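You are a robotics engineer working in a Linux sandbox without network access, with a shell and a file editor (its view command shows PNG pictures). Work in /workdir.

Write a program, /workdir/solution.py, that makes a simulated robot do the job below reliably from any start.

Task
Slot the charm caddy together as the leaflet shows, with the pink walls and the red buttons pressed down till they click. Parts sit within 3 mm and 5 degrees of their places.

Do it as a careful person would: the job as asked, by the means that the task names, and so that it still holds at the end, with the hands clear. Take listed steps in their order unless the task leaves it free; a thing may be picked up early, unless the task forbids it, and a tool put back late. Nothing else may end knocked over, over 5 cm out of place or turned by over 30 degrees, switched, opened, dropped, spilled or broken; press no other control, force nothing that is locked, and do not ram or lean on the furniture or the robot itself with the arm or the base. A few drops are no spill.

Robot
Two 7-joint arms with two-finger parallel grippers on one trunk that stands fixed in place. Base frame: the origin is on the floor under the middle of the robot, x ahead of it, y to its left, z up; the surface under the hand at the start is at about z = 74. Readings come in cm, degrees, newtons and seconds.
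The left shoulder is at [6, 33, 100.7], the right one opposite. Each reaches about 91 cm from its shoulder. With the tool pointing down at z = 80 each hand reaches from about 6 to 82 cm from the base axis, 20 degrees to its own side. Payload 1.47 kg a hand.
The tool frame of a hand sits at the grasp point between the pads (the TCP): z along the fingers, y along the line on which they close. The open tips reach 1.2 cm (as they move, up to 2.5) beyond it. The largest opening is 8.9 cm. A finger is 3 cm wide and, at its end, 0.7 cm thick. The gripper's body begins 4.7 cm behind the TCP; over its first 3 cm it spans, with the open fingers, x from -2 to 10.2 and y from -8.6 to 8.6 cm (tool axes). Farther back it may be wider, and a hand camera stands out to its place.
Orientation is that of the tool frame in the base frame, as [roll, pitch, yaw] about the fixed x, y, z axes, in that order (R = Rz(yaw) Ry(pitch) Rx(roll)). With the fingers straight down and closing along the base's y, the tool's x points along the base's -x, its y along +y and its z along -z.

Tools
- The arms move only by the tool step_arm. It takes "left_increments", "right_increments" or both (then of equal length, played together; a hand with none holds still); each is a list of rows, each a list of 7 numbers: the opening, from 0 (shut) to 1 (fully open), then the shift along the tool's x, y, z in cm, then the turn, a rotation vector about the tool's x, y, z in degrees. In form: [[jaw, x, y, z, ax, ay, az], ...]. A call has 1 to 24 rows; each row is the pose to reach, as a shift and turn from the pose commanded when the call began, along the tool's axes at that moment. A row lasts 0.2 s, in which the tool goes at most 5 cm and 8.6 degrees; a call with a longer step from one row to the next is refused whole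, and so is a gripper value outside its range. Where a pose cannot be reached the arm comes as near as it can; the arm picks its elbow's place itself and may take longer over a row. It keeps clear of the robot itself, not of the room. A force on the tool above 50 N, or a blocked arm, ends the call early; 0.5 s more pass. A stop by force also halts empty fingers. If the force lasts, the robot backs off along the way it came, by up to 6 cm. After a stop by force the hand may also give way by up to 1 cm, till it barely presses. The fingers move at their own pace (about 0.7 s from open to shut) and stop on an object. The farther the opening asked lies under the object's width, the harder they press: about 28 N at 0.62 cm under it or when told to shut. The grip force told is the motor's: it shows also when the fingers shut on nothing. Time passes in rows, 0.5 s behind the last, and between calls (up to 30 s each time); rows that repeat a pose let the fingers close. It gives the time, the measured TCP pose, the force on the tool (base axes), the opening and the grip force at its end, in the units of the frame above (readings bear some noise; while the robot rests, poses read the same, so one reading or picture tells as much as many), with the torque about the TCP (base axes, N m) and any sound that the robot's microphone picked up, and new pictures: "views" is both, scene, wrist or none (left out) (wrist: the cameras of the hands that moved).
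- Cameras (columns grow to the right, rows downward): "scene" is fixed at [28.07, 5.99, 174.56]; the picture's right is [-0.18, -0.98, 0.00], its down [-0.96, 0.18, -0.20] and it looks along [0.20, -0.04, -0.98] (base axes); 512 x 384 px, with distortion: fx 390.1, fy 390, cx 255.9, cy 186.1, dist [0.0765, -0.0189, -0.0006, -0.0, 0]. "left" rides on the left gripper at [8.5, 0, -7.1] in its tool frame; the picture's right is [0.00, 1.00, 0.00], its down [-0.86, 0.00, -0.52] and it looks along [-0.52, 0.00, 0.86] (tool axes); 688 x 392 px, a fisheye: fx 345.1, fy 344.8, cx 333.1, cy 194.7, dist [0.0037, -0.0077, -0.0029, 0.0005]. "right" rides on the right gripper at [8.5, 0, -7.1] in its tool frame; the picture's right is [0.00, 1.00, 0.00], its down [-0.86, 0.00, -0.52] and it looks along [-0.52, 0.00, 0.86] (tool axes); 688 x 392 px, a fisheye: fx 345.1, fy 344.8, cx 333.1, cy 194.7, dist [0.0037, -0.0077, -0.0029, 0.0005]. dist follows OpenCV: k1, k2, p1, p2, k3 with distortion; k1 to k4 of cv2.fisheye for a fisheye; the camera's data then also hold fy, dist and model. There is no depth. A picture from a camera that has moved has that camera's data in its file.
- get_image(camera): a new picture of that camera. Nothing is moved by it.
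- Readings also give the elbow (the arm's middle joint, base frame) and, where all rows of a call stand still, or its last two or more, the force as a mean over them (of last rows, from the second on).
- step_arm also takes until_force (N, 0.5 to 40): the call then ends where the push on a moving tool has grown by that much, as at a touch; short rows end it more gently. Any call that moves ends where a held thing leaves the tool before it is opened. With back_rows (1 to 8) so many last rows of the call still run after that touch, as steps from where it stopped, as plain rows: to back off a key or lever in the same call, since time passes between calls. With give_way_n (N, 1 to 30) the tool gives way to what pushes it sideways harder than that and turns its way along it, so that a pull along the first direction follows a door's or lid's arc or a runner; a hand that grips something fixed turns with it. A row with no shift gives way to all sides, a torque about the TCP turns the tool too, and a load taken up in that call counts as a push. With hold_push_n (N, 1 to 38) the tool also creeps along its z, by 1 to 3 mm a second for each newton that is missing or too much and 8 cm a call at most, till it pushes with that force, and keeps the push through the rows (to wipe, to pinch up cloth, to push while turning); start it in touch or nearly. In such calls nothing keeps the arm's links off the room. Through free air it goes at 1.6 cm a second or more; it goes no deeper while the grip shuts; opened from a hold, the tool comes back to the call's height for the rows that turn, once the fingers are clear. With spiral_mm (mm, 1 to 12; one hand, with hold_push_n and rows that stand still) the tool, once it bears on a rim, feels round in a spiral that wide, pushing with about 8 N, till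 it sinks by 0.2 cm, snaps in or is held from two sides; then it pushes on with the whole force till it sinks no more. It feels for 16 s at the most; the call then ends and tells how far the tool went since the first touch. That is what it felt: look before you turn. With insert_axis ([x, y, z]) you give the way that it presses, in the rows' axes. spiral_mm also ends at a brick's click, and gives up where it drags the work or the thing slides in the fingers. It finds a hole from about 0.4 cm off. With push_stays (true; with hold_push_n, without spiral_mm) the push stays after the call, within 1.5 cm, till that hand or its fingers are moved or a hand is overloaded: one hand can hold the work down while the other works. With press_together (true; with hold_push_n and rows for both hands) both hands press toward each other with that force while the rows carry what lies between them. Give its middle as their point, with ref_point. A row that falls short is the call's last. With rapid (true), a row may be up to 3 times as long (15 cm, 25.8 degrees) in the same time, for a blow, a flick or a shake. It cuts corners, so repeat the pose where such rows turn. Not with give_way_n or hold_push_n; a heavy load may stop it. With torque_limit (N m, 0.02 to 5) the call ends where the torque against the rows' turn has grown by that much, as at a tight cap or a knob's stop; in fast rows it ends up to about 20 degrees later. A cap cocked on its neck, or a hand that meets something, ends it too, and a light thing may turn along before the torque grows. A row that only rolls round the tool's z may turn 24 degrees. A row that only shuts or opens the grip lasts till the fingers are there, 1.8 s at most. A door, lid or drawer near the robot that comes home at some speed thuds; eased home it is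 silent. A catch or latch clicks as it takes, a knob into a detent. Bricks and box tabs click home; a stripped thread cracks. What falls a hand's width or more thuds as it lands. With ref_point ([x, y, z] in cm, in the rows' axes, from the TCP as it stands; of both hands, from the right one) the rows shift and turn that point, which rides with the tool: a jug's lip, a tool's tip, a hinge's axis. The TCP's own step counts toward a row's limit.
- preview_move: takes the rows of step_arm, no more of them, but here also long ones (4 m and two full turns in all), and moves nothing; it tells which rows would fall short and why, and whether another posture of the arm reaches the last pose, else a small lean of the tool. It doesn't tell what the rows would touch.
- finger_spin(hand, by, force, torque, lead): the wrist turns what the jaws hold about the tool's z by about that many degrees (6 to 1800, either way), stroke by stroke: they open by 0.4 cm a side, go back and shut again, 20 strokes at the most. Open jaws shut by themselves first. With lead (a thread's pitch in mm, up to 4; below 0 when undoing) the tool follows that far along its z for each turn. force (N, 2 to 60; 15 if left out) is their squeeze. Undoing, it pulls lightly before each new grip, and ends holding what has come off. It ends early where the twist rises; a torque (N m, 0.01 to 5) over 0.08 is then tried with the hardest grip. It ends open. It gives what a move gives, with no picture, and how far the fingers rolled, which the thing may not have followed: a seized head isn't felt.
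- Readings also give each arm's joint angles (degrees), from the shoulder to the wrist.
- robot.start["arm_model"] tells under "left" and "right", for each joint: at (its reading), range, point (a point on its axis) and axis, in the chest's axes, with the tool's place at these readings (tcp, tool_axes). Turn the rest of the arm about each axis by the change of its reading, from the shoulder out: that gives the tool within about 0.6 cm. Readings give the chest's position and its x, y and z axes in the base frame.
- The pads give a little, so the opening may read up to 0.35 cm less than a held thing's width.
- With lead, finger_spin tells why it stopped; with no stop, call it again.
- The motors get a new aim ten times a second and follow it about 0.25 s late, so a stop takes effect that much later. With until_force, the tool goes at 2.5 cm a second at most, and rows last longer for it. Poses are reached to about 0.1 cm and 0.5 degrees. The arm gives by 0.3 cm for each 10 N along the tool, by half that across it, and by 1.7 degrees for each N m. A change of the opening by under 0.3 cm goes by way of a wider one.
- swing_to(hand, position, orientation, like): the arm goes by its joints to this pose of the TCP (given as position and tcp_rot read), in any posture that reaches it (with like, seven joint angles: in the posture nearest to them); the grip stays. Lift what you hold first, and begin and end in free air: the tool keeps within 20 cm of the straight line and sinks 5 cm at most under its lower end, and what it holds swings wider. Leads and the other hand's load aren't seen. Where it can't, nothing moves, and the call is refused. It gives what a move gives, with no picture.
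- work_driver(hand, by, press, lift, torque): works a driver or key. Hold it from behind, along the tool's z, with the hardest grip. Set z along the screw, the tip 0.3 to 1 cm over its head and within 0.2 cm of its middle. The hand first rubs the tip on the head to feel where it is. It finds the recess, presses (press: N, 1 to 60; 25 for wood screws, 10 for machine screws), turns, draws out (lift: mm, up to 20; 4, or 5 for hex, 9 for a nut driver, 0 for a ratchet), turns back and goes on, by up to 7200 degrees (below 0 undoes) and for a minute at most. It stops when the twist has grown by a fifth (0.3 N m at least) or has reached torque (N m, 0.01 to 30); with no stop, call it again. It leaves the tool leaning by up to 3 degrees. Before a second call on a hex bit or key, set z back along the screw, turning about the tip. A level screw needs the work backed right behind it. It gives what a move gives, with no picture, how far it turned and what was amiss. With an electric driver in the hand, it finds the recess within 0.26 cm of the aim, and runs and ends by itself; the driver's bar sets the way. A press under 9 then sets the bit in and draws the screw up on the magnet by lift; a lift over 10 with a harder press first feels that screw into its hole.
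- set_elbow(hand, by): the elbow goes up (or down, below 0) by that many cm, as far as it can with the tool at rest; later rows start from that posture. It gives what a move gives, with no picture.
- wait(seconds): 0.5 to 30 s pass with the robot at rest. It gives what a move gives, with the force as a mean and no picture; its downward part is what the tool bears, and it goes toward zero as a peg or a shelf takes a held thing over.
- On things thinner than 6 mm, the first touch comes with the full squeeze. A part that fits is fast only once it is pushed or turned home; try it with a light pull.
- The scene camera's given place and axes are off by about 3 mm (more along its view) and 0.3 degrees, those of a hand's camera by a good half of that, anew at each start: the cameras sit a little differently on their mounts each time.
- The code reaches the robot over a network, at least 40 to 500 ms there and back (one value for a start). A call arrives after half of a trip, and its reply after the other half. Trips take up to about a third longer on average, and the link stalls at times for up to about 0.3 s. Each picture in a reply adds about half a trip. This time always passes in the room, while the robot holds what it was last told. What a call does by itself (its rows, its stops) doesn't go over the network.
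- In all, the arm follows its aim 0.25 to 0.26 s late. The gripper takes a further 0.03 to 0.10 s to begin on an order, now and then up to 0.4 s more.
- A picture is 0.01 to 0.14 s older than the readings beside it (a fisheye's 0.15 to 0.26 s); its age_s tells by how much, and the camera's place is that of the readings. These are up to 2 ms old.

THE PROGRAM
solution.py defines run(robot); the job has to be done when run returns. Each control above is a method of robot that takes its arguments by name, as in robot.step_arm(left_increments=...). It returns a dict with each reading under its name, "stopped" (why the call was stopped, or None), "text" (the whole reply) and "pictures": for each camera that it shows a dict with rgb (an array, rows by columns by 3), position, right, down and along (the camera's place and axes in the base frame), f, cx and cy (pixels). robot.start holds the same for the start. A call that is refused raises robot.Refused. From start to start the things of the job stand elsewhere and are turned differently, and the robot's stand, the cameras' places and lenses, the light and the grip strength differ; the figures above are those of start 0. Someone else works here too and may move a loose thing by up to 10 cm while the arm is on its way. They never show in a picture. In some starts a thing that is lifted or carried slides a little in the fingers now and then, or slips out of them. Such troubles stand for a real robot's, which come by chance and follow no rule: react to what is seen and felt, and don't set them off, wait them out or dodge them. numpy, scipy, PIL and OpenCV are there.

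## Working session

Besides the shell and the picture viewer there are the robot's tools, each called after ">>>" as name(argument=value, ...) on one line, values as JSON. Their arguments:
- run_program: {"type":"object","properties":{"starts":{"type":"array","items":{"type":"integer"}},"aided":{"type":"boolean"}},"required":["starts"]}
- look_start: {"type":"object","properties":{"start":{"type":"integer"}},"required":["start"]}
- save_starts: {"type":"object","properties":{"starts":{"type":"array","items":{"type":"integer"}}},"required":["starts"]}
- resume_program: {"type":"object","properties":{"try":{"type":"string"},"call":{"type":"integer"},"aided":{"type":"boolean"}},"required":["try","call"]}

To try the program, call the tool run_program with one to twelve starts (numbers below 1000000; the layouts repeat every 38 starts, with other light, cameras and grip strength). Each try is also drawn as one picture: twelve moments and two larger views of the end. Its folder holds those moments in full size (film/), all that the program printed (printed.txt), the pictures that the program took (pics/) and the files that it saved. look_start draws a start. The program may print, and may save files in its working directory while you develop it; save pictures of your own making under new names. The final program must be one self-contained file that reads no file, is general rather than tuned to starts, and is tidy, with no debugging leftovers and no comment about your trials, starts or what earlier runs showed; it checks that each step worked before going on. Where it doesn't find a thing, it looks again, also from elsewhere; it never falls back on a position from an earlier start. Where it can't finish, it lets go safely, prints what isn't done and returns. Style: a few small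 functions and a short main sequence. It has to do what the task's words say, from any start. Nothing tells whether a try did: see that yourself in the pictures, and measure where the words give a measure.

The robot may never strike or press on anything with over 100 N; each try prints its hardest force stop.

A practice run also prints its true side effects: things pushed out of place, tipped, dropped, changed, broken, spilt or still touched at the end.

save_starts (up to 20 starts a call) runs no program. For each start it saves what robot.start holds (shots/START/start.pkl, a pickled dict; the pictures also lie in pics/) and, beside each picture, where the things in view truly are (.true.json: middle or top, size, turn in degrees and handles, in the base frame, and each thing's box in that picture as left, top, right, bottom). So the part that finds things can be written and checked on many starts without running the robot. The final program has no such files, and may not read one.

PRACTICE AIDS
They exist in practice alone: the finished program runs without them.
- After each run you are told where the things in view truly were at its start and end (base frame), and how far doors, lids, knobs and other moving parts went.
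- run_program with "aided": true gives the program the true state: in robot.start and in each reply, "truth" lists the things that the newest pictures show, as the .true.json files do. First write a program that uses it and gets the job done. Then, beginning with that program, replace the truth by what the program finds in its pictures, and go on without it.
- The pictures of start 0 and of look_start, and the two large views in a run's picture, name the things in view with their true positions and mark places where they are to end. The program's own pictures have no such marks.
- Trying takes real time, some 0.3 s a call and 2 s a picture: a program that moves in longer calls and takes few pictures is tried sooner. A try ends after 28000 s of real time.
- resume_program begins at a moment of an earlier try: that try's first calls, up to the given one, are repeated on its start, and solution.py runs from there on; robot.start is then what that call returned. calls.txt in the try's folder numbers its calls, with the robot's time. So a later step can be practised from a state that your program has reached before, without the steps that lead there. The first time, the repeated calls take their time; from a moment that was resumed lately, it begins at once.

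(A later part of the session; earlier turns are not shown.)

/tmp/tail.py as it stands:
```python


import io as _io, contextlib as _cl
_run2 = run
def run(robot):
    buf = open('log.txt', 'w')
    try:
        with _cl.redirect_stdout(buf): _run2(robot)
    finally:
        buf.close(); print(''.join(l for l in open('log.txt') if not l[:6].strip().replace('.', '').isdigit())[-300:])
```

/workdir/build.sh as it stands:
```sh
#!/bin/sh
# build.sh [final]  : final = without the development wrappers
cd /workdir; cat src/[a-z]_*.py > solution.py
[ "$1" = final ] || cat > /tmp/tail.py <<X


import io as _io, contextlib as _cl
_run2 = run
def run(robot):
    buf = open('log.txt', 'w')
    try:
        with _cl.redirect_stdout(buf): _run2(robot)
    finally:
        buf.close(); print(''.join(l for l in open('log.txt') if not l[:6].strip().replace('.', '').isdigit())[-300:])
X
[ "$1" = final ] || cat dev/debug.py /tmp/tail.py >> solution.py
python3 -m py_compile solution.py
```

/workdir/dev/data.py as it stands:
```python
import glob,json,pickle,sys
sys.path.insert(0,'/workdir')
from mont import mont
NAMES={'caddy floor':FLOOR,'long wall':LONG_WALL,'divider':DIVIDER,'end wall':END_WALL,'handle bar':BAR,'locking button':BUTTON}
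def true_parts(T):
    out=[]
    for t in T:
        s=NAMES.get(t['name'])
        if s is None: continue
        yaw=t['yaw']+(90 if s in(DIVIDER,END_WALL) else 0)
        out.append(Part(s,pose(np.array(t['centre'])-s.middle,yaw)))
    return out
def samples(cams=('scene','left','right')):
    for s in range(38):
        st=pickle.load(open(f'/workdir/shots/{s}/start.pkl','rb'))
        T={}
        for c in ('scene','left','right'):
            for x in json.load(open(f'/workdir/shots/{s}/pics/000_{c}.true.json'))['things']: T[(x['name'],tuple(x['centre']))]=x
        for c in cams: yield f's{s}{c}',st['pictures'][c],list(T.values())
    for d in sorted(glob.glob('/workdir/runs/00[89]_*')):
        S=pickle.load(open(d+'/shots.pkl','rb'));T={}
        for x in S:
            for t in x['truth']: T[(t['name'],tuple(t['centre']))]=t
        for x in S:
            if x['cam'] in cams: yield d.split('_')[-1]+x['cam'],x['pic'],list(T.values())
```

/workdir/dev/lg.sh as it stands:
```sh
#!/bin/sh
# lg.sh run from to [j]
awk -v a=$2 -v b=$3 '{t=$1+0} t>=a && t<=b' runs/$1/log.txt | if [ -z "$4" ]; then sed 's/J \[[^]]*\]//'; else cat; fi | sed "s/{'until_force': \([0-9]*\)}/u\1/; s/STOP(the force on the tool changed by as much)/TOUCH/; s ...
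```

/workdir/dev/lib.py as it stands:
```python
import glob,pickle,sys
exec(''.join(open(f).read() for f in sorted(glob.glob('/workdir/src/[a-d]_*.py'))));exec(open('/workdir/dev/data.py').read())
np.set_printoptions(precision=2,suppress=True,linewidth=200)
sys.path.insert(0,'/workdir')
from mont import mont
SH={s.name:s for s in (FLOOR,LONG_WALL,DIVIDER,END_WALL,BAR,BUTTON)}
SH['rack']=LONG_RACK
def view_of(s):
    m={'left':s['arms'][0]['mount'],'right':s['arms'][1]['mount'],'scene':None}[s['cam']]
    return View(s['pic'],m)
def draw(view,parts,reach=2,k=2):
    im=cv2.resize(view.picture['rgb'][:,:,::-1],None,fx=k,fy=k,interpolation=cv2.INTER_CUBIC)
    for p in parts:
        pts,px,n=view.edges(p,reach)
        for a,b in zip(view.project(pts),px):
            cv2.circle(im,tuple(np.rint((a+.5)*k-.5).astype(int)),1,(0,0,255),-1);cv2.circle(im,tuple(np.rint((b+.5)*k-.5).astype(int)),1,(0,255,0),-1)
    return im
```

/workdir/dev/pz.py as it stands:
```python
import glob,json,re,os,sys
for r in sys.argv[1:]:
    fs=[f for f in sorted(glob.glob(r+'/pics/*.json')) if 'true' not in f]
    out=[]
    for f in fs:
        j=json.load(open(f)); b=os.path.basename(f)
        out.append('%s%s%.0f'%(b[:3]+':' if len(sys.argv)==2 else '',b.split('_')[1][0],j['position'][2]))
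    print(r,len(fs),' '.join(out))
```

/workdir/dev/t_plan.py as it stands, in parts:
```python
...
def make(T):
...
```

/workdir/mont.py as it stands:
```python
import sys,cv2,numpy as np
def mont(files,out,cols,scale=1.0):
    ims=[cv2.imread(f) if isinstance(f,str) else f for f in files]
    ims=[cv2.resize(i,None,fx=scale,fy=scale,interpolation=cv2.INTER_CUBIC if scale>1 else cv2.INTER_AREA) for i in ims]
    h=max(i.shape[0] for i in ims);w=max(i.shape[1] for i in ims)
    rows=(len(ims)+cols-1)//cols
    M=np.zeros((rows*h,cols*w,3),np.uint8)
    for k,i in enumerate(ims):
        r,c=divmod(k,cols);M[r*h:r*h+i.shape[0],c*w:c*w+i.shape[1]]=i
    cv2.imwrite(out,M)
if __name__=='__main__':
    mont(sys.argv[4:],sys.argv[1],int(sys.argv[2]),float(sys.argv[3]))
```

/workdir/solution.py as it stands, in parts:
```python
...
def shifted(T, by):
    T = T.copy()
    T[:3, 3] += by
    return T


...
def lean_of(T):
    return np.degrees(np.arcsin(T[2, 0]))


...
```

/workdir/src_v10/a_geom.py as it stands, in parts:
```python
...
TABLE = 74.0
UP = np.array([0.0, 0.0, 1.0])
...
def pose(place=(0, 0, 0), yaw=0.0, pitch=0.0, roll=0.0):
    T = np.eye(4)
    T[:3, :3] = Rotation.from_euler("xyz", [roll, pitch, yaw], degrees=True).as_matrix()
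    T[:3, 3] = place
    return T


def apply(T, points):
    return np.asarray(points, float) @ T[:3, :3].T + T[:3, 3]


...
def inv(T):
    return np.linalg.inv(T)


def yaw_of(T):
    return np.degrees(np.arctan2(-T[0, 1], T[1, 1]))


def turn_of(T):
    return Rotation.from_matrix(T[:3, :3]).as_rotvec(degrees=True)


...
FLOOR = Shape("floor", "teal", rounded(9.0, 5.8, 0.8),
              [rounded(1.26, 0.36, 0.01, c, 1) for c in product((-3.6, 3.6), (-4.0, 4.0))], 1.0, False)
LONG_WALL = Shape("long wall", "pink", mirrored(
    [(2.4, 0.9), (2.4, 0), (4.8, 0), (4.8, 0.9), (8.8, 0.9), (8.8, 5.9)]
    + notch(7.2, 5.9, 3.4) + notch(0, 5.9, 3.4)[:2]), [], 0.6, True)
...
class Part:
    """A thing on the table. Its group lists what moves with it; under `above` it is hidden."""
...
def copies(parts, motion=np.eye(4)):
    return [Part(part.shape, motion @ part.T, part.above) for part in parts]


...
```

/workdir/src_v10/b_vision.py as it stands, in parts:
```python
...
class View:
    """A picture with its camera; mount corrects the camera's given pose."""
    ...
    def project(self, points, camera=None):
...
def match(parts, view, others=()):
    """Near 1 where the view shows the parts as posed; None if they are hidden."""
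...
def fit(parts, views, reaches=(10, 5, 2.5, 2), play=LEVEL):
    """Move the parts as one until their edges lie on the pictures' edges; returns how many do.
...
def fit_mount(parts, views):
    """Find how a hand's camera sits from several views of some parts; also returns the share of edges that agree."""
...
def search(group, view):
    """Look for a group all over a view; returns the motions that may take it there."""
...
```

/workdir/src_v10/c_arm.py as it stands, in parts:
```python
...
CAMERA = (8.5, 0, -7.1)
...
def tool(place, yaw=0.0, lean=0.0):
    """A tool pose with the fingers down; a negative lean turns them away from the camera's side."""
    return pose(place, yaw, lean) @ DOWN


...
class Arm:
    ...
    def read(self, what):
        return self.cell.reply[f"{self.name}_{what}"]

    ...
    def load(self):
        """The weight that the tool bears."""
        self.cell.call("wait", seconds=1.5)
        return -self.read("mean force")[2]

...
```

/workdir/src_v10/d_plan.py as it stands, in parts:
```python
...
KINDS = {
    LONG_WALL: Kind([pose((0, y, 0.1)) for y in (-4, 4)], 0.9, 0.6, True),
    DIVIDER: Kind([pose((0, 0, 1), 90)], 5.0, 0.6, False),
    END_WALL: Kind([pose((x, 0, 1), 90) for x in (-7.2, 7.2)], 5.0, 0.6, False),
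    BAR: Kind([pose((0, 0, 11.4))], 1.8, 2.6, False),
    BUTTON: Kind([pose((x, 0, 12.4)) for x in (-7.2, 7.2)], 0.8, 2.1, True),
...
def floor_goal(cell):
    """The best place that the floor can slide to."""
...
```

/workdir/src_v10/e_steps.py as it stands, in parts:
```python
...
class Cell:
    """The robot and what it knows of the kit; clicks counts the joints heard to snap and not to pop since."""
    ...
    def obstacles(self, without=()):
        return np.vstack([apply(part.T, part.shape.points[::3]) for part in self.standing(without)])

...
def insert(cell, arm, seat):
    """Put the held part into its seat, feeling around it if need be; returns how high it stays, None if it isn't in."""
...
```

View /workdir/v/a.png

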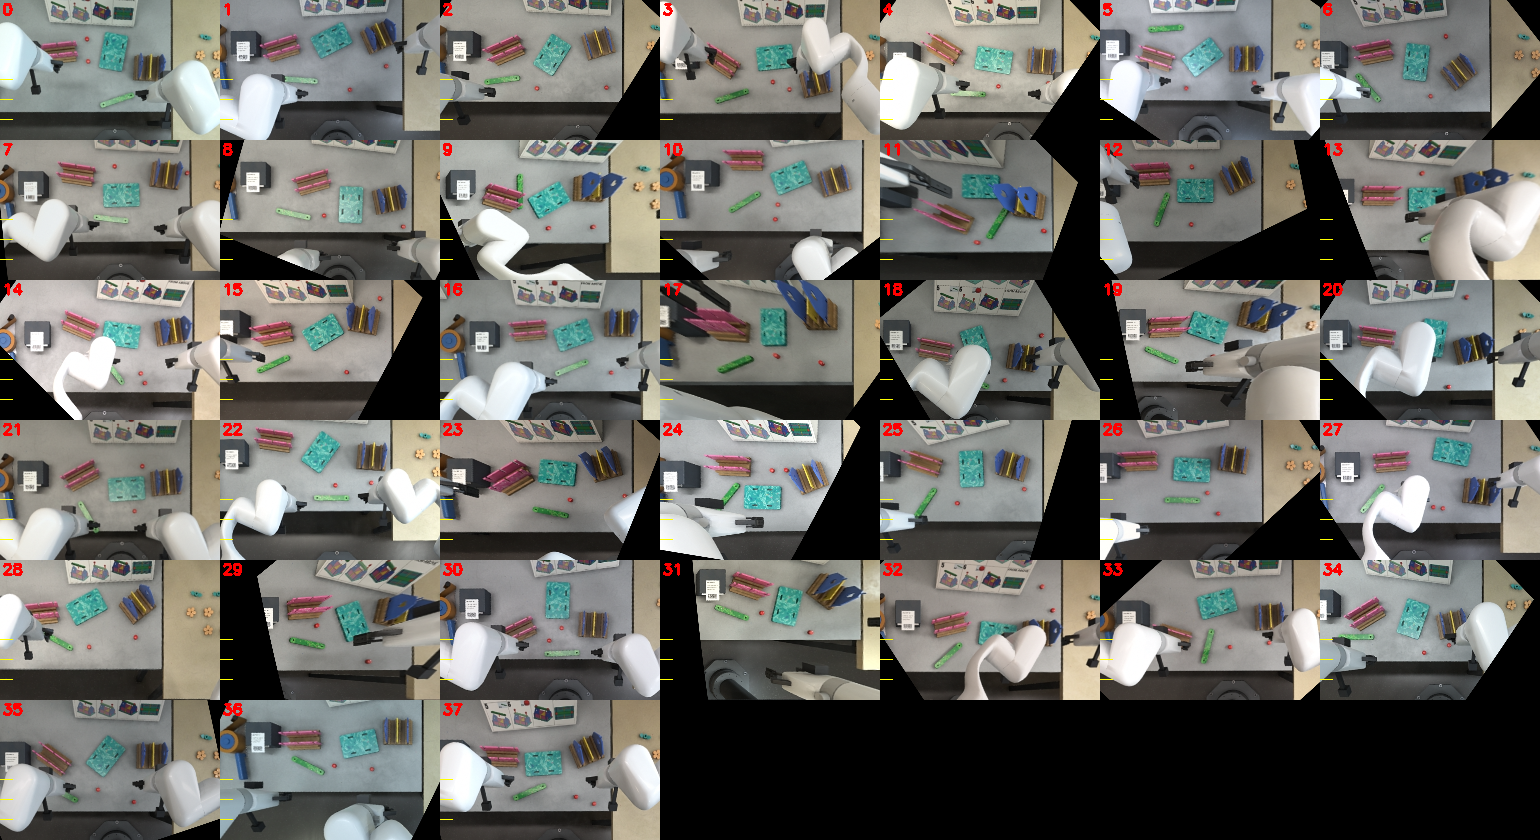

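```bash
cd /workdir && sed -n 1,60p dev/t_plan.py; grep -h "floor_goal" runs/02[0-4]*/log.txt runs/029*/log.txt | head -5; for r in runs/*start31 runs/*start145; do echo $r; grep -h "floor_goal" $r/log.txt 2>/dev/null; done
```

```text
import time,glob,sys
exec(''.join(open(f).read() for f in sorted(glob.glob('/workdir/src/*.py'))));exec(open('/workdir/dev/data.py').read())
np.set_printoptions(precision=1,suppress=True)
class Rb: start=pickle.load(open('/workdir/shots/0/start.pkl','rb'))
def make(T):
    c=Cell(Rb);tp=true_parts(T);g=lambda s:[p for p in tp if p.shape is s]
    if len(g(LONG_WALL))<2 or len(g(END_WALL))<2 or len(g(BUTTON))<2 or not g(BAR): return None
    c.floor.T=g(FLOOR)[0].T;c.loose(BAR)[0].T=g(BAR)[0].T
    for a,b in zip(c.loose(BUTTON),g(BUTTON)): a.T=b.T
    for s in (LONG_WALL,END_WALL):
        a,b=g(s)[:2];move_group(c.loose(s)[0].group,pose((a.place+b.place)/2*[1,1,0],yaw_of(a.T)))
    c.back=c.obstacles()[:,0].max()+3
    return c
if __name__=='__main__':
  for n,pic,T in samples(('scene',)):
    if n.startswith('start') or (len(sys.argv)>1 and n[1:-5] not in sys.argv[1:]): continue
    c=make(T)
    if c is None: print(n,'incomplete');continue
    t0=time.time();g=floor_goal(c)
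    line='%s (%.0f,%.0f,%.0f)->(%.0f,%.0f,%.0f) %s'%(n[:-5],*c.floor.place[:2],yaw_of(c.floor.T),*g[:2,3],yaw_of(g),floor_cost(c,np.array([c.floor.T,g])))
    c.floor.T=g
    for shape,kind in KINDS.items():
        for _ in kind.seats:
            part=min(c.loose(shape),key=lambda p:norm(p.place-c.floor.place));pl=plan_pick(c,part);g=pl.grasp
            line+=' |%s%s %.0f l%.0f a%.1f o%.1f'%(shape.name[0],pl.arm.name[0],pl.cost,lean_of(g.T),apply(g.T,(0,0,2.5))[0],g.opening)
            part.T=pl.goal;part.join(c.floor.group)
    print(line,'%.0fs'%(time.time()-t0),flush=True)
  28.7   floor_goal [64.93 13.58 74.  ] y86.4 -> [64.5 12.  74. ] y101.4 cost [3.65 1.39]
  56.1   floor_goal [64.51 12.12 74.  ] y98.6 -> [64.51 12.12 74.  ] y98.6 cost [1.48 1.48]
  20.4   floor_goal [74.08 -6.13 74.  ] y78.6 -> [57.  3. 74.] y93.6 cost [124.79   0.  ]
  53.8   floor_goal [56.81  3.   74.  ] y92.6 -> [56.81  3.   74.  ] y92.6 cost [0. 0.]
  29.1   floor_goal [64.88 16.7  74.  ] y-61.7 -> [55.5 12.  74. ] y-76.7 cost [2.45 0.24]
runs/008_start31
runs/020_start31
  45.3   floor_goal [65.73 -3.57 74.  ] y-12.8 -> [58.5 -3.  74. ] y-12.8 cost [1.92 0.  ]
  77.0   floor_goal [58.63 -3.02 74.  ] y-13.0 -> [58.63 -3.02 74.  ] y-13.0 cost [0. 0.]
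runs/029_start145
  53.7   floor_goal [65.61 -3.44 74.  ] y-13.0 -> [58.5 -3.  74. ] y-13.0 cost [1.88 0.  ]
  87.1   floor_goal [58.47 -3.06 74.  ] y-12.7 -> [58.47 -3.06 74.  ] y-12.7 cost [0. 0.]
```

```bash
cd /workdir && python3 dev/pz.py runs/031_start183 | cut -c1-300; sed -n 20,62p runs/031_start183/calls.txt | tr '\n' ';'; python3 - <<'E'
import cv2,glob,sys
sys.path.insert(0,'.')
from mont import mont
fs=sorted(glob.glob('runs/031_start183/pics/*.png'))
print([f.split('/')[-1] for f in fs[5:14]])
mont([cv2.resize(cv2.imread(f),(688,392)) for f in (fs[5],fs[8],fs[9],fs[11])],'v/a.png',2,1.0)
E
```

```text
runs/031_start183 110 000:l113 000:r114 000:s150 005:l115 010:r115 013:s150 016:l100 024:l98 030:r93 040:r90 041:r90 042:s150 046:r94 049:r94 053:r105 058:l105 060:l94 063:l94 066:l96 069:l92 084:r100 085:l93 088:r100 089:l89 095:r100 100:l96 103:l92 113:l105 116:l105 118:l105 121:l96 123:l96 125:l9
20 63.5 s step_arm;21 66.4 s step_arm;22 66.8 s get_image;23 69.7 s step_arm;24 74.4 s step_arm;25 76.6 s step_arm;26 78.1 s step_arm;27 82.3 s step_arm;28 84.7 s step_arm;29 85.1 s get_image;30 86.0 s get_image;31 86.7 s get_image;32 89.5 s step_arm;33 92.9 s step_arm;34 93.3 s get_image;35 98.8 s step_arm;36 99.2 s get_image;37 103.1 s step_arm;38 104.8 s set_elbow;39 105.2 s get_image;40 110.2 s step_arm;41 116.0 s step_arm;42 117.9 s step_arm;43 118.4 s get_image;44 122.2 s step_arm;45 122.7 s get_image;46 128.2 s step_arm;47 128.6 s get_image;48 132.5 s step_arm;49 132.9 s get_image;50 135.0 s step_arm;51 136.9 s step_arm;52 137.4 s get_image;53 139.4 s step_arm;54 141.8 s step_arm;55 144.2 s step_arm;56 145.9 s step_arm;57 148.1 s step_arm;58 150.4 s step_arm;59 154.2 s step_arm;60 157.7 s step_arm;61 163.5 s step_arm;62 167.3 s step_arm;['013_scene.png', '016_left.png',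 '024_left.png', '030_right.png', '040_right.png', '041_right.png', '042_scene.png', '046_right.png', '049_right.png']
```

View /workdir/v/a.png

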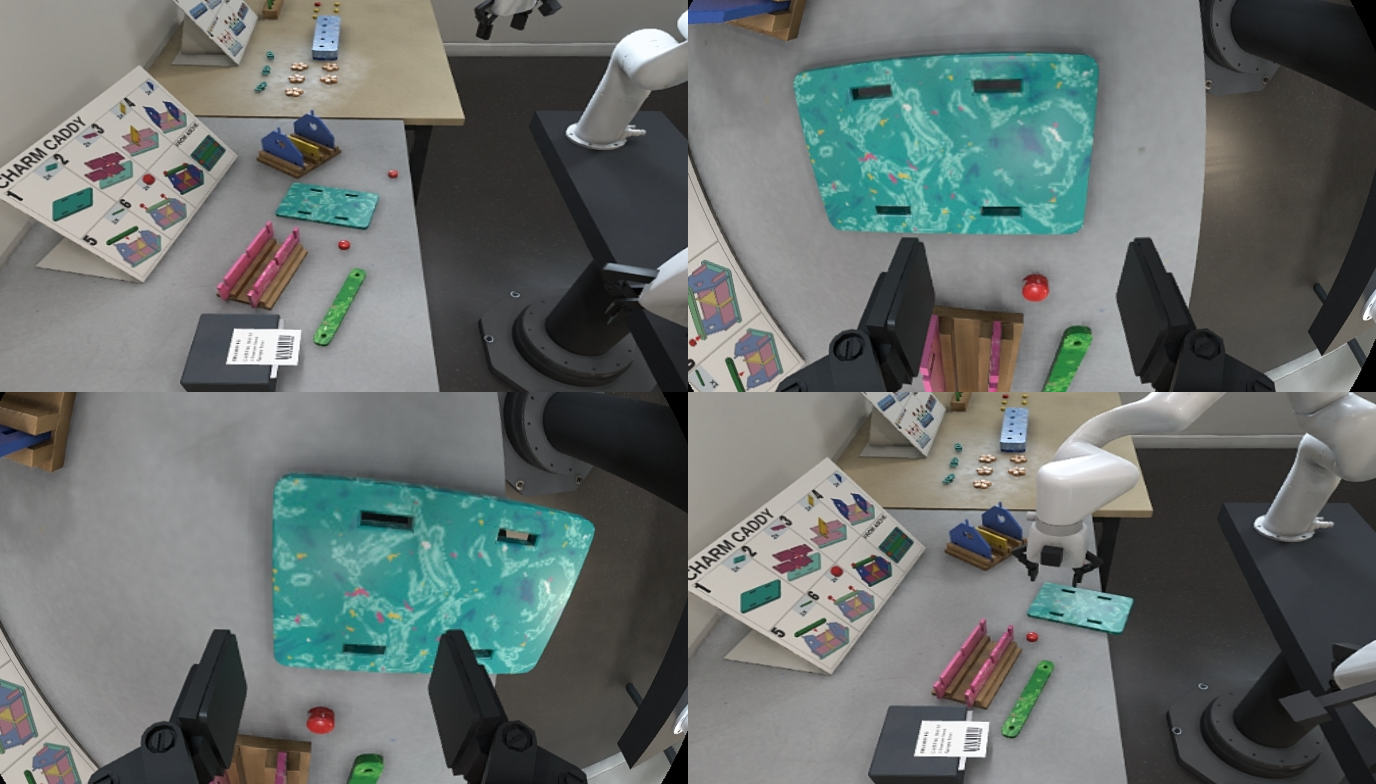

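```bash
cd /workdir && cat > dev/t_edge2.py <<'E'
exec(open('/workdir/dev/t_plan.py').read().split("if __name__")[0])
for n,pic,T in samples(('scene',)):
    if n.startswith('start'): continue
    v=View(pic)
    X,Y=np.meshgrid(np.arange(25,56,0.5),np.arange(-20,35,1.0),indexing='ij')
    px=v.project(np.dstack([X,Y,0*X+TABLE])).astype(np.float32)
    b=cv2.remap(v.value,px,None,cv2.INTER_LINEAR)
    st=np.mean(np.clip(np.log((b[2:]+.02)/(b[:-2]+.02)),0,0.6),1); edge=X[1+st.argmax(),0]
    c=make(T)
    if c is None: print(n,'incomplete',edge);continue
    hull=c.obstacles()[:,0].min(); g=floor_goal(c)
    print(n[:-5],'edge %.1f hull %.1f (%.1f) floor min x now %.1f goal %.1f'%(edge,hull,hull-edge,apply(c.floor.T,FLOOR.corners)[:,0].min(),apply(g,FLOOR.corners)[:,0].min()),g[:2,3],'%.0f'%yaw_of(g),flush=True)
E
python3 dev/t_edge2.py
```

```text
s0 edge 33.5 hull 36.2 (2.7) floor min x now 54.0 goal 54.0 [63.8  2.7] 169
s1 edge 39.0 hull 43.7 (4.7) floor min x now 60.3 goal 52.5 [61.5  1.5] 117
s2 edge 38.5 hull 44.7 (6.2) floor min x now 52.0 goal 52.0 [62.4  3.9] -32
s3 edge 33.0 hull 38.5 (5.5) floor min x now 54.6 goal 54.6 [61.2  1.8] 96
s4 edge 34.0 hull 41.6 (7.6) floor min x now 52.9 goal 52.9 [59.9  3. ] -99
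s5 edge 39.5 hull 44.0 (4.5) floor min x now 50.8 goal 50.8 [60.5  8.3] -53
s6 edge 33.5 hull 39.0 (5.5) floor min x now 49.2 goal 49.2 [58.7 10.6] -7
s7 edge 38.5 hull 48.1 (9.6) floor min x now 56.3 goal 56.3 [62.2 -1.6] -89
s8 edge 43.5 hull 45.8 (2.3) floor min x now 48.5 goal 48.5 [57.7 -5.4] -2
s9 edge 38.0 hull 45.1 (7.1) floor min x now 51.1 goal 47.9 [57.   4.5] -61
s10 edge 44.0 hull 48.9 (4.9) floor min x now 61.9 goal 50.0 [ 58.5 -12. ] -68
s11 edge 33.5 hull 37.5 (4.0) floor min x now 60.4 goal 53.9 [61.5  6. ] 104
s12 edge 39.0 hull 46.2 (7.2) floor min x now 58.2 goal 46.3 [54.  3.] -105
s13 edge 34.5 hull 37.7 (3.2) floor min x now 53.2 goal 53.2 [59.  7.] -90
s14 edge 33.5 hull 37.5 (4.0) floor min x now 55.5 goal 55.5 [62.4 -0.4] -98
s15 edge 38.5 hull 42.6 (4.1) floor min x now 54.3 goal 54.3 [63.5  8.1] 120
s16 edge 33.5 hull 41.8 (8.3) floor min x now 53.8 goal 53.8 [62.  -7.2] -71
s17 edge 37.0 hull 42.8 (5.8) floor min x now 56.5 goal 55.1 [63.   1.5] 106
s18 edge 34.0 hull 34.9 (0.9) floor min x now 46.3 goal 44.1 [54.  6.] -12
s19 edge 39.0 hull 47.8 (8.8) floor min x now 57.7 goal 54.2 [61.5  6. ] -79
s20 edge 34.0 hull 34.8 (0.8) floor min x now 50.5 goal 50.5 [60.2  3.8] -10
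s21 edge 33.5 hull 33.2 (-0.3) floor min x now 48.6 goal 48.6 [55.  -4.2] 94
s22 edge 44.0 hull 49.0 (5.0) floor min x now 62.7 goal 51.7 [61.5 12. ] -51
s23 edge 33.5 hull 40.9 (7.4) floor min x now 56.8 goal 56.8 [63.4  0.7] 84
s24 edge 34.0 hull 44.0 (10.0) floor min x now 44.9 goal 44.9 [51.   8.2] -92
s25 edge 38.5 hull 40.6 (2.1) floor min x now 55.9 goal 46.5 [54.   4.5] 77
s26 edge 38.5 hull 42.3 (3.8) floor min x now 58.8 goal 57.2 [64.5 12. ] -79
s27 edge 38.0 hull 43.7 (5.7) floor min x now 67.1 goal 49.7 [57.   1.5] 79
s28 edge 35.0 hull 43.0 (8.0) floor min x now 55.6 goal 48.0 [55.5 12. ] 103
s29 edge 34.5 hull 37.3 (2.8) floor min x now 48.1 goal 48.1 [58.3 -5.5] 20
s30 edge 40.0 hull 40.2 (0.2) floor min x now 59.1 goal 56.9 [66.   4.5] 118
s31 edge 49.5 hull 51.8 (2.3) floor min x now 55.9 goal 48.6 [58.5 -3. ] -13
s32 edge 34.0 hull 35.5 (1.5) floor min x now 45.5 goal 45.5 [52.4  0.9] -98
s33 edge 34.0 hull 37.6 (3.6) floor min x now 59.4 goal 55.3 [63.   4.5] -75
s34 edge 39.5 hull 42.3 (2.8) floor min x now 49.9 goal 49.9 [60.1 13.4] 161
s35 edge 34.0 hull 37.7 (3.7) floor min x now 51.2 goal 51.2 [61.5  7. ] -38
s36 edge 44.0 hull 52.5 (8.5) floor min x now 60.6 goal 53.0 [63. -9.] -48
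s37 edge 34.0 hull 36.6 (2.6) floor min x now 51.4 goal 51.4 [57.8  7.8] -86
```

```bash
cd /workdir && python3 dev/pz.py runs/031_start183 | cut -c290-800; python3 - <<'E'
import cv2,glob,sys
sys.path.insert(0,'.')
from mont import mont
fs=sorted(glob.glob('runs/031_start183/pics/*.png'))
names=[f.split('/')[-1] for f in fs]
for i in range(37,64): print(i,names[i],end='; ')
ims=[]
for i in (40,42,43,46,47,58):
    im=cv2.imread(fs[i]); im=cv2.rotate(im,cv2.ROTATE_180) if 'left' in fs[i] else im
    ims.append(cv2.resize(im[40:340,170:520],None,fx=1.5,fy=1.5,interpolation=cv2.INTER_CUBIC))
mont(ims,'v/a.png',3,1.0)
E
```

```text
:l96 125:l96 138:r100 139:l92 141:r100 142:l90 148:r100 163:r102 166:r95 178:l100 179:r101 181:l100 182:r98 190:l100 191:r102 197:l100 198:r98 229:l100 230:r102 237:l100 238:r98 269:l100 270:r102 276:l100 277:r98 309:l100 310:r102 316:l101 317:r98 358:r105 360:r105 362:r105 364:r98 366:r96 368:r94 382:l100 383:r99 385:l100 386:r96 394:l100 399:r101 402:r94 414:l100 415:r101 417:l100 418:r97 426:l100 427:r100 429:l100 430:r97 438:l100 441:r101 444:r96 457:l100 458:r102 460:l100 461:r98 468:l100 472:l93 476:
37 148_right.png; 38 163_right.png; 39 166_right.png; 40 178_left.png; 41 179_right.png; 42 181_left.png; 43 182_right.png; 44 190_left.png; 45 191_right.png; 46 197_left.png; 47 198_right.png; 48 229_left.png; 49 230_right.png; 50 237_left.png; 51 238_right.png; 52 269_left.png; 53 270_right.png; 54 276_left.png; 55 277_right.png; 56 309_left.png; 57 310_right.png; 58 316_left.png; 59 317_right.png; 60 358_right.png; 61 360_right.png; 62 362_right.png; 63 364_right.png; 
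```

View /workdir/v/a.png

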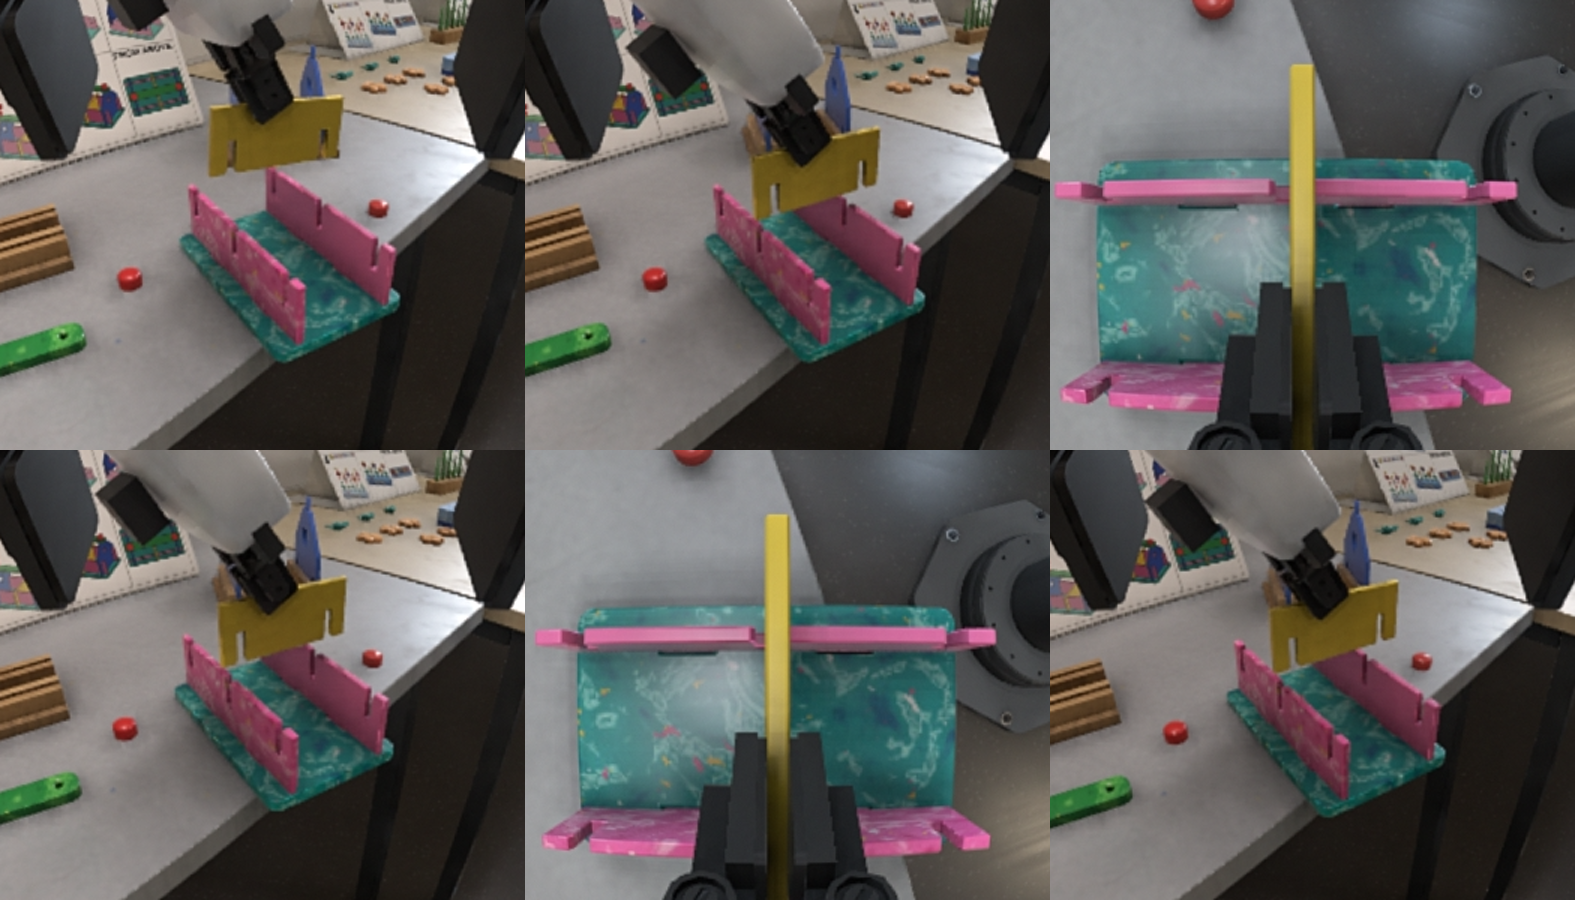

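```bash
cd /workdir && cat runs/031_start183/pics/182_right.json; echo; cat > /tmp/t183.py <<'E'
exec(open('/workdir/dev/lib.py').read())
D='/workdir/runs/031_start183/pics/'
def pic(n):
    j=json.load(open(D+n+'.json')); j['rgb']=cv2.imread(D+n+'.png')[:,:,::-1].copy(); return j
mounts={}
for hand,ns in (('right',('046','049','053')),('left',('058','060','063'))):
    fl=[Part(FLOOR,pose((53.1,-0.2,74),-19))]
    vs=[View(pic(n+'_'+hand)) for n in ns]
    for v in vs:
        t=copies(fl); fit(t,[v],(14,7,3,2)); print('  raw',t[0].place,'%.1f'%yaw_of(t[0].T))
    m,ag=fit_mount(fl,vs); mounts[hand]=m
    print(hand,m[:3,3],turn_of(m),ag,fl[0].place,yaw_of(fl[0].T))
F=fl[0].T
for n in ('179_right','182_right','191_right','198_right','238_right','277_right','317_right','383_right','386_right','415_right','418_right','178_left','181_left','197_left','382_left','385_left'):
    v=View(pic(n),mounts[n[4:]])
    g=[Part(FLOOR,F)]+[Part(LONG_WALL,F@s) for s in KINDS[LONG_WALL].seats]
    fit(g,[v],(14,7,3,2))
    cam=apply(inv(g[0].T),v.given[:3,3]); tcp=apply(inv(g[0].T)@v.given@inv(pose(CAMERA)@np.array([[0,-.86,-.52,0],[1,0,0,0],[0,-.52,.86,0],[0,0,0,1]])),(0,0,0))
    print(n,g[0].place,'%.1f'%yaw_of(g[0].T),'match %.2f'%(match(g,v) or 0),'cam in floor',cam,'tcp',tcp)
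E
python3 /tmp/t183.py
```

```text
{"position": [52.44, -2.21, 98.26], "right": [-0.9519, 0.3063, 0.0015], "down": [0.3062, 0.9518, -0.0144], "along": [-0.0059, -0.0133, -0.9999], "f": 345.1, "cx": 333.1, "cy": 194.7, "fy": 344.8, "dist": [0.0037, -0.0077, -0.0029, 0.0005], "model": "fisheye", "age_s": 0.221}
  raw [53.42 -0.52 74.  ] -17.6
  raw [53.64 -0.22 74.  ] -17.7
  raw [53.37 -0.17 74.  ] -17.7
right [-0.14  0.08 -0.1 ] [-0.1  -0.06 -0.01] 0.9725085910652921 [53.5  -0.32 74.  ] -17.64798044350021
  raw [53.24 -0.41 74.  ] -17.6
  raw [53.39 -0.56 74.  ] -17.5
  raw [53.52 -0.33 74.  ] -17.5
left [ 0.01  0.12 -0.02] [-0.1  -0.    0.05] 0.9745011086474501 [53.42 -0.41 74.  ] -17.556349286077527
179_right [53.64 -0.25 74.  ] -17.8 match 0.84 cam in floor [ 0.15 -2.64 27.06] tcp [ 0.15  1.74 16.95]
182_right [53.66 -0.28 74.  ] -17.8 match 0.79 cam in floor [-0.57 -2.21 24.26] tcp [-0.58  1.22 13.79]
191_right [53.64 -0.28 74.  ] -17.8 match 0.78 cam in floor [-0.77 -3.   27.95] tcp [-0.73  0.55 17.52]
198_right [53.63 -0.28 74.  ] -17.8 match 0.79 cam in floor [-0.44 -2.31 24.36] tcp [-0.4   1.24 13.93]
238_right [53.6  -0.27 74.  ] -17.7 match 0.83 cam in floor [-0.35 -2.38 24.47] tcp [-0.33  1.12 14.02]
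277_right [53.54 -0.17 74.  ] -17.8 match 0.79 cam in floor [-0.51 -2.36 24.33] tcp [-0.53  1.1  13.87]
317_right [53.32 -0.13 74.  ] -18.2 match 0.79 cam in floor [-0.37 -2.2  24.41] tcp [-0.43  1.27 13.95]
383_right [53.15 -0.12 74.  ] -18.2 match 0.91 cam in floor [ 0.03  6.95 25.27] tcp [ 0.03 -0.16 16.85]
386_right [53.15 -0.14 74.  ] -18.2 match 0.92 cam in floor [-0.04  6.85 21.65] tcp [-0.07 -0.2  13.19]
415_right [53.1  -0.06 74.  ] -18.3 match 0.85 cam in floor [ 7.1   9.89 26.57] tcp [ 7.12  0.36 21.04]
418_right [53.15 -0.07 74.  ] -18.2 match 0.85 cam in floor [ 7.26 10.02 22.91] tcp [ 7.2   0.33 17.66]
178_left [53.55 -0.39 74.  ] -18.3 match 0.97 cam in floor [-30.29  18.88  26.31] tcp [-21.13  13.29  23.77]
181_left [53.55 -0.39 74.  ] -18.3 match 0.91 cam in floor [-30.28  18.9   26.32] tcp [-21.13  13.31  23.78]
197_left [53.55 -0.39 74.  ] -18.4 match 0.92 cam in floor [-30.64  18.73  26.42] tcp [-21.51  13.11  23.88]
382_left [53.07 -0.18 74.  ] -18.1 match 0.97 cam in floor [-35.64   1.33  26.43] tcp [-24.9    0.99  24.01]
385_left [53.08 -0.17 74.  ] -18.0 match 0.93 cam in floor [-35.65   1.41  26.43] tcp [-24.9    1.04  24.01]
```

```bash
cd /workdir && ./build.sh
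```

```text
(no output)
```

>>> run_program(starts=[183], aided=true)

```text
start 183: the program ran to its end; ended at 669 s after 282 calls; force stops 0; side effects: none; picture: runs/032_start183/film.png
truly, at the start (base frame, cm): caddy floor middle [65.8, -3.5, 74.5], turned -13.0 degrees; divider middle [72.9, -22.5, 77.7], turned -128.0 degrees; end wall middle [69.9, -26.4, 81.3], turned -128.0 degrees; end wall middle [76.0, -18.5, 81.3], turned -128.0 degrees; handle bar middle [62.6, 23.9, 74.5], turned 70.0 degrees; long wall middle [73.2, 17.4, 78.1], turned -108.0 degrees; long wall middle [77.9, 15.9, 78.1], turned -108.0 degrees; locking button middle [62.5, 9.0, 74.7], turned 48.0 degrees; locking button middle [52.8, -15.1, 74.7], turned 119.0 degrees; address label middle [72.3, 35.5, 81.5], turned -90.0 degrees; slotted block middle [75.6, 16.7, 75.5], turned -108.0 degrees
truly, at the end (base frame, cm): caddy floor middle [59.3, -2.7, 74.5], turned -14.0 degrees; divider middle [59.3, -2.7, 77.5], turned -14.0 degrees; end wall middle [52.3, -0.9, 81.1], turned -14.0 degrees; end wall middle [66.3, -4.5, 81.1], turned -14.0 degrees; handle bar middle [59.3, -2.6, 86.0], turned -15.0 degrees; long wall middle [60.3, 1.2, 77.1], turned 165.0 degrees; long wall middle [58.3, -6.6, 77.1], turned 165.0 degrees; locking button middle [66.2, -4.5, 87.2], turned 93.0 degrees; locking button middle [52.4, -0.9, 87.2], turned 136.0 degrees
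cpu 26 s, pictures 69
```

```bash
cd /workdir && grep -n get_image runs/031_start183/calls.txt | sed -n 36,46p; sed -n 140,176p runs/031_start183/calls.txt | tr '\n' ';'; grep -h "choose divider" runs/032_start183/log.txt runs/029_start145/log.txt runs/020_start31/log.txt; dev/lg.sh 032_start183 330 420 | grep -n "insert" | head
```

```text
132:132 332.8 s get_image
135:135 339.4 s get_image
145:145 366.1 s get_image
146:146 366.9 s get_image
148:148 371.4 s get_image
149:149 372.3 s get_image
156:156 386.9 s get_image
157:157 387.7 s get_image
163:163 402.5 s get_image
164:164 403.3 s get_image
192:192 465.4 s get_image
140 350.0 s step_arm;141 353.1 s step_arm;142 356.5 s step_arm;143 360.2 s step_arm;144 365.7 s step_arm;145 366.1 s get_image;146 366.9 s get_image;147 370.9 s step_arm;148 371.4 s get_image;149 372.3 s get_image;150 374.4 s step_arm;151 377.5 s step_arm;152 379.6 s step_arm;153 382.1 s wait;154 383.6 s step_arm;155 386.4 s step_arm;156 386.9 s get_image;157 387.7 s get_image;158 392.0 s step_arm;159 393.5 s step_arm;160 395.1 s step_arm;161 398.1 s step_arm;162 402.0 s step_arm;163 402.5 s get_image;164 403.3 s get_image;165 405.4 s step_arm;166 408.5 s step_arm;167 410.7 s step_arm;168 413.1 s wait;169 414.6 s step_arm;170 416.4 s step_arm;171 419.9 s step_arm;172 422.4 s step_arm;173 424.5 s step_arm;174 426.9 s wait;175 429.1 s step_arm;176 430.9 s step_arm; 258.0   choose divider right cost 8.9 lean 34 open 2.0 at [ 71.02 -20.99  80.87] y142.3 in part [-2.1   0.    5.67] goal [58.7  -5.02 80.67] y-103.8
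 251.8   choose divider right cost 8.9 lean 34 open 2.0 at [ 71.23 -21.16  80.87] y142.2 in part [-2.1   0.    5.67] goal [57.85 -5.42 80.67] y-102.6
 261.7   choose divider right cost 8.4 lean 27 open 2.0 at [ 71.16 -21.31  81.03] y142.6 in part [-1.83  0.    5.83] goal [58.31 -4.82 80.83] y-103.0
30: 363.4 > insert right 
52: 402.0 < insert -0.01987770238535802
```

```bash
cd /workdir && cat src/[a-z]_*.py > solution.py && cat >> solution.py <<'E'


def run(robot):
    np.set_printoptions(precision=2, suppress=True)
    r = robot.wait(seconds=0.5)
    print({k: r[k] for k in r if k.startswith("right_") and "mean" not in k})
    class C: pass
    cell = C(); cell.reply = r; cell.robot = C()
    cell.robot.start = robot.start
    print("model" if "arm_model" in robot.start else "no model")
    def T(r):
        a, b, c = r["right_tcp_rot"]
        return pose(r["right_position"], c, b, a)
    T0 = T(r)
    sh = np.array([6, -33, 100.7])
    def stretch(T):
        axis = T[:3, 2]; back = sh - T[:3, 3] + 24.7 * axis; along = back @ axis
        return np.hypot(along, np.sqrt(back @ back - along ** 2) - 7.6)
    print("now", T0[:3, 3], yaw_of(T0), lean_of(T0), "stretch", stretch(T0))
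    if "arm_model" in robot.start: print(robot.start["arm_model"]["right"]["range"])
    for d in ((0.5, 0, 0), (0.5, 0.5, 0), (0.5, 0, -3), (0.5, 0, -6)):
        G = shifted(T0, d); L = inv(T0) @ G
        print(d, "stretch %.1f" % stretch(G), robot.preview_move(right_increments=[[0, *L[:3, 3], 0, 0, 0]])["text"][:400])
E
```

```text
(no output)
```

>>> resume_program(try="031_start183", call=147)

```text
start 183: the program ran to its end; ended at 365 s after 5 calls; force stops 0; side effects: cd divider is still touched; picture: runs/033_start183/film.png
truly, at the start (base frame, cm): caddy floor middle [65.8, -3.5, 74.5], turned -13.0 degrees; divider middle [72.9, -22.5, 77.7], turned -128.0 degrees; end wall middle [69.9, -26.4, 81.3], turned -128.0 degrees; end wall middle [76.0, -18.5, 81.3], turned -128.0 degrees; handle bar middle [62.6, 23.9, 74.5], turned 70.0 degrees; long wall middle [73.2, 17.4, 78.1], turned -108.0 degrees; long wall middle [77.9, 15.9, 78.1], turned -108.0 degrees; locking button middle [62.5, 9.0, 74.7], turned 48.0 degrees; locking button middle [52.8, -15.1, 74.7], turned 119.0 degrees; address label middle [72.3, 35.5, 81.5], turned -90.0 degrees; slotted block middle [75.6, 16.7, 75.5], turned -108.0 degrees
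truly, at the end (base frame, cm): caddy floor middle [53.3, -0.3, 74.5], turned -18.0 degrees; divider middle [53.2, -0.8, 83.7], turned 161.0 degrees; end wall middle [69.9, -26.4, 81.3], turned -128.0 degrees; end wall middle [76.0, -18.5, 81.3], turned -128.0 degrees; handle bar middle [62.6, 23.9, 74.5], turned 70.0 degrees; long wall middle [54.6, 3.5, 77.1], turned 162.0 degrees; long wall middle [52.1, -4.1, 77.1], turned 162.0 degrees; locking button middle [62.5, 9.0, 74.7], turned 48.0 degrees; locking button middle [52.8, -15.1, 74.7], turned 119.0 degrees; slotted block middle [75.1, 16.8, 75.5], turned -109.0 degrees; slotted block middle [73.0, -22.4, 75.5], turned -38.0 degrees; address label middle [72.3, 35.5, 81.5], turned -90.0 degrees; label feeder middle [76.1, 35.5, 77.7], turned -90.0 degrees
{'right_position': [53.77, 0.94, 87.87], 'right_tcp_rot': [-179.3, -31.6, -109.0], 'right_force': [-0.7, 0.8, -0.6], 'right_moment': [-0.01, 0.05, -0.01], 'right_finger_gap': 0.61, 'right_grip_force': 23.2, 'right_joint angles': [34.6, 58.7, 19.1, 44.1, -29.7, 108.0, 155.9], 'right_elbow': [27.55, -15.86, 111.58]}
model
now [53.77  0.94 87.87] 71.36680337342406 31.600000000000012 stretch 63.64846599222607
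[[-175.0, 175.0], [-116.0, 118.0], [-175.0, 175.0], [-3.0, 181.0], [-175.0, 175.0], [-95.0, 178.0], [-175.0, 175.0]]
(0.5, 0, 0) stretch 64.0 every row is in reach
(0.5, 0.5, 0) stretch 64.3 every row is in reach
(0.5, 0, -3) stretch 63.5 every row is in reach
(0.5, 0, -6) stretch 63.2 every row is in reach
```

```bash
cd /workdir && cat > /tmp/t_reach.py <<'E'
exec(open('/workdir/dev/t_plan.py').read().split("if __name__")[0])
import re
c=Cell(Rb); arms={a.name:a for a in c.arms}
ent={s.name:k.entry for s,k in KINDS.items()}
rows=[]
for f in sorted(glob.glob('/workdir/runs/0[123]*/log.txt')):
    if int(f.split('/')[3][:3])<14: continue
    for l in open(f):
        m=re.search(r'choose (long wall|divider|end wall|handle bar|button) (left|right) cost (\S+) lean (\S+) .* at \[(.*?)\] .* goal \[(.*?)\] y(\S+)',l)
        if not m or m[5]==m[6] or float(m[3])>25: continue
        p=np.array(m[6].split(),float); a=arms[m[2]]
        for sg in (1,-1):
            T=tool(p,float(m[7]),sg*float(m[4]))
            if abs(lean_of(T)-float(m[4]))<1: break
        rows.append((a.stretch(shifted(T,UP*(ent[m[1]]+0.5))),a.stretch(T),f.split('/')[3],l[:7],m[1],m[2],m[3],m[4]))
rows.sort(reverse=True); print(len(rows))
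for r in rows[:25]: print('%.1f %.1f'%r[:2],*r[2:])
E
python3 /tmp/t_reach.py
```

```text
609
63.0 62.0 017_start17  281.4  end wall right 0.2 0
62.7 62.0 016_start15 1220.7  end wall left 0.4 -0
62.6 61.9 016_start15  867.0  divider left 5.1 20
62.6 61.6 017_start20  300.1  end wall right 0.4 10
62.4 61.4 023_start34  570.4  end wall right 0.1 0
62.3 61.3 030_start139  275.3  end wall right 0.4 -10
62.2 61.9 016_start15 1593.8  end wall right 0.3 10
62.1 62.0 017_start23   64.7  long wall left 0.1 0
62.1 61.1 020_start34  346.5  end wall right 0.1 0
62.1 61.2 024_start15  884.5  end wall right 0.3 10
62.0 61.1 017_start13  439.1  end wall right 0.3 10
62.0 61.7 020_start35  461.8  button left 0.6 0
62.0 61.0 017_start19  351.5  end wall right 0.3 10
61.9 61.7 019_start27  179.8  button left 2.2 20
61.9 61.6 016_start15 1530.6  end wall right 0.7 20
61.9 61.8 022_start26  697.3  long wall left 0.1 -0
61.9 60.8 020_start30  327.4  end wall right 0.0 0
61.9 61.2 016_start15 1080.8  divider left 2.5 20
61.8 61.4 016_start15 1471.4  end wall right 0.9 -10
61.8 60.8 023_start28  369.2  end wall right 0.0 0
61.8 61.7 024_start14   70.7  long wall left 0.1 0
61.8 61.7 017_start14   61.8  long wall left 0.1 0
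61.8 61.7 016_start14   59.3  long wall left 0.1 0
61.8 61.4 016_start15 1407.7  end wall right 0.6 10
61.7 61.5 017_start20  471.0  button right 1.2 10
```

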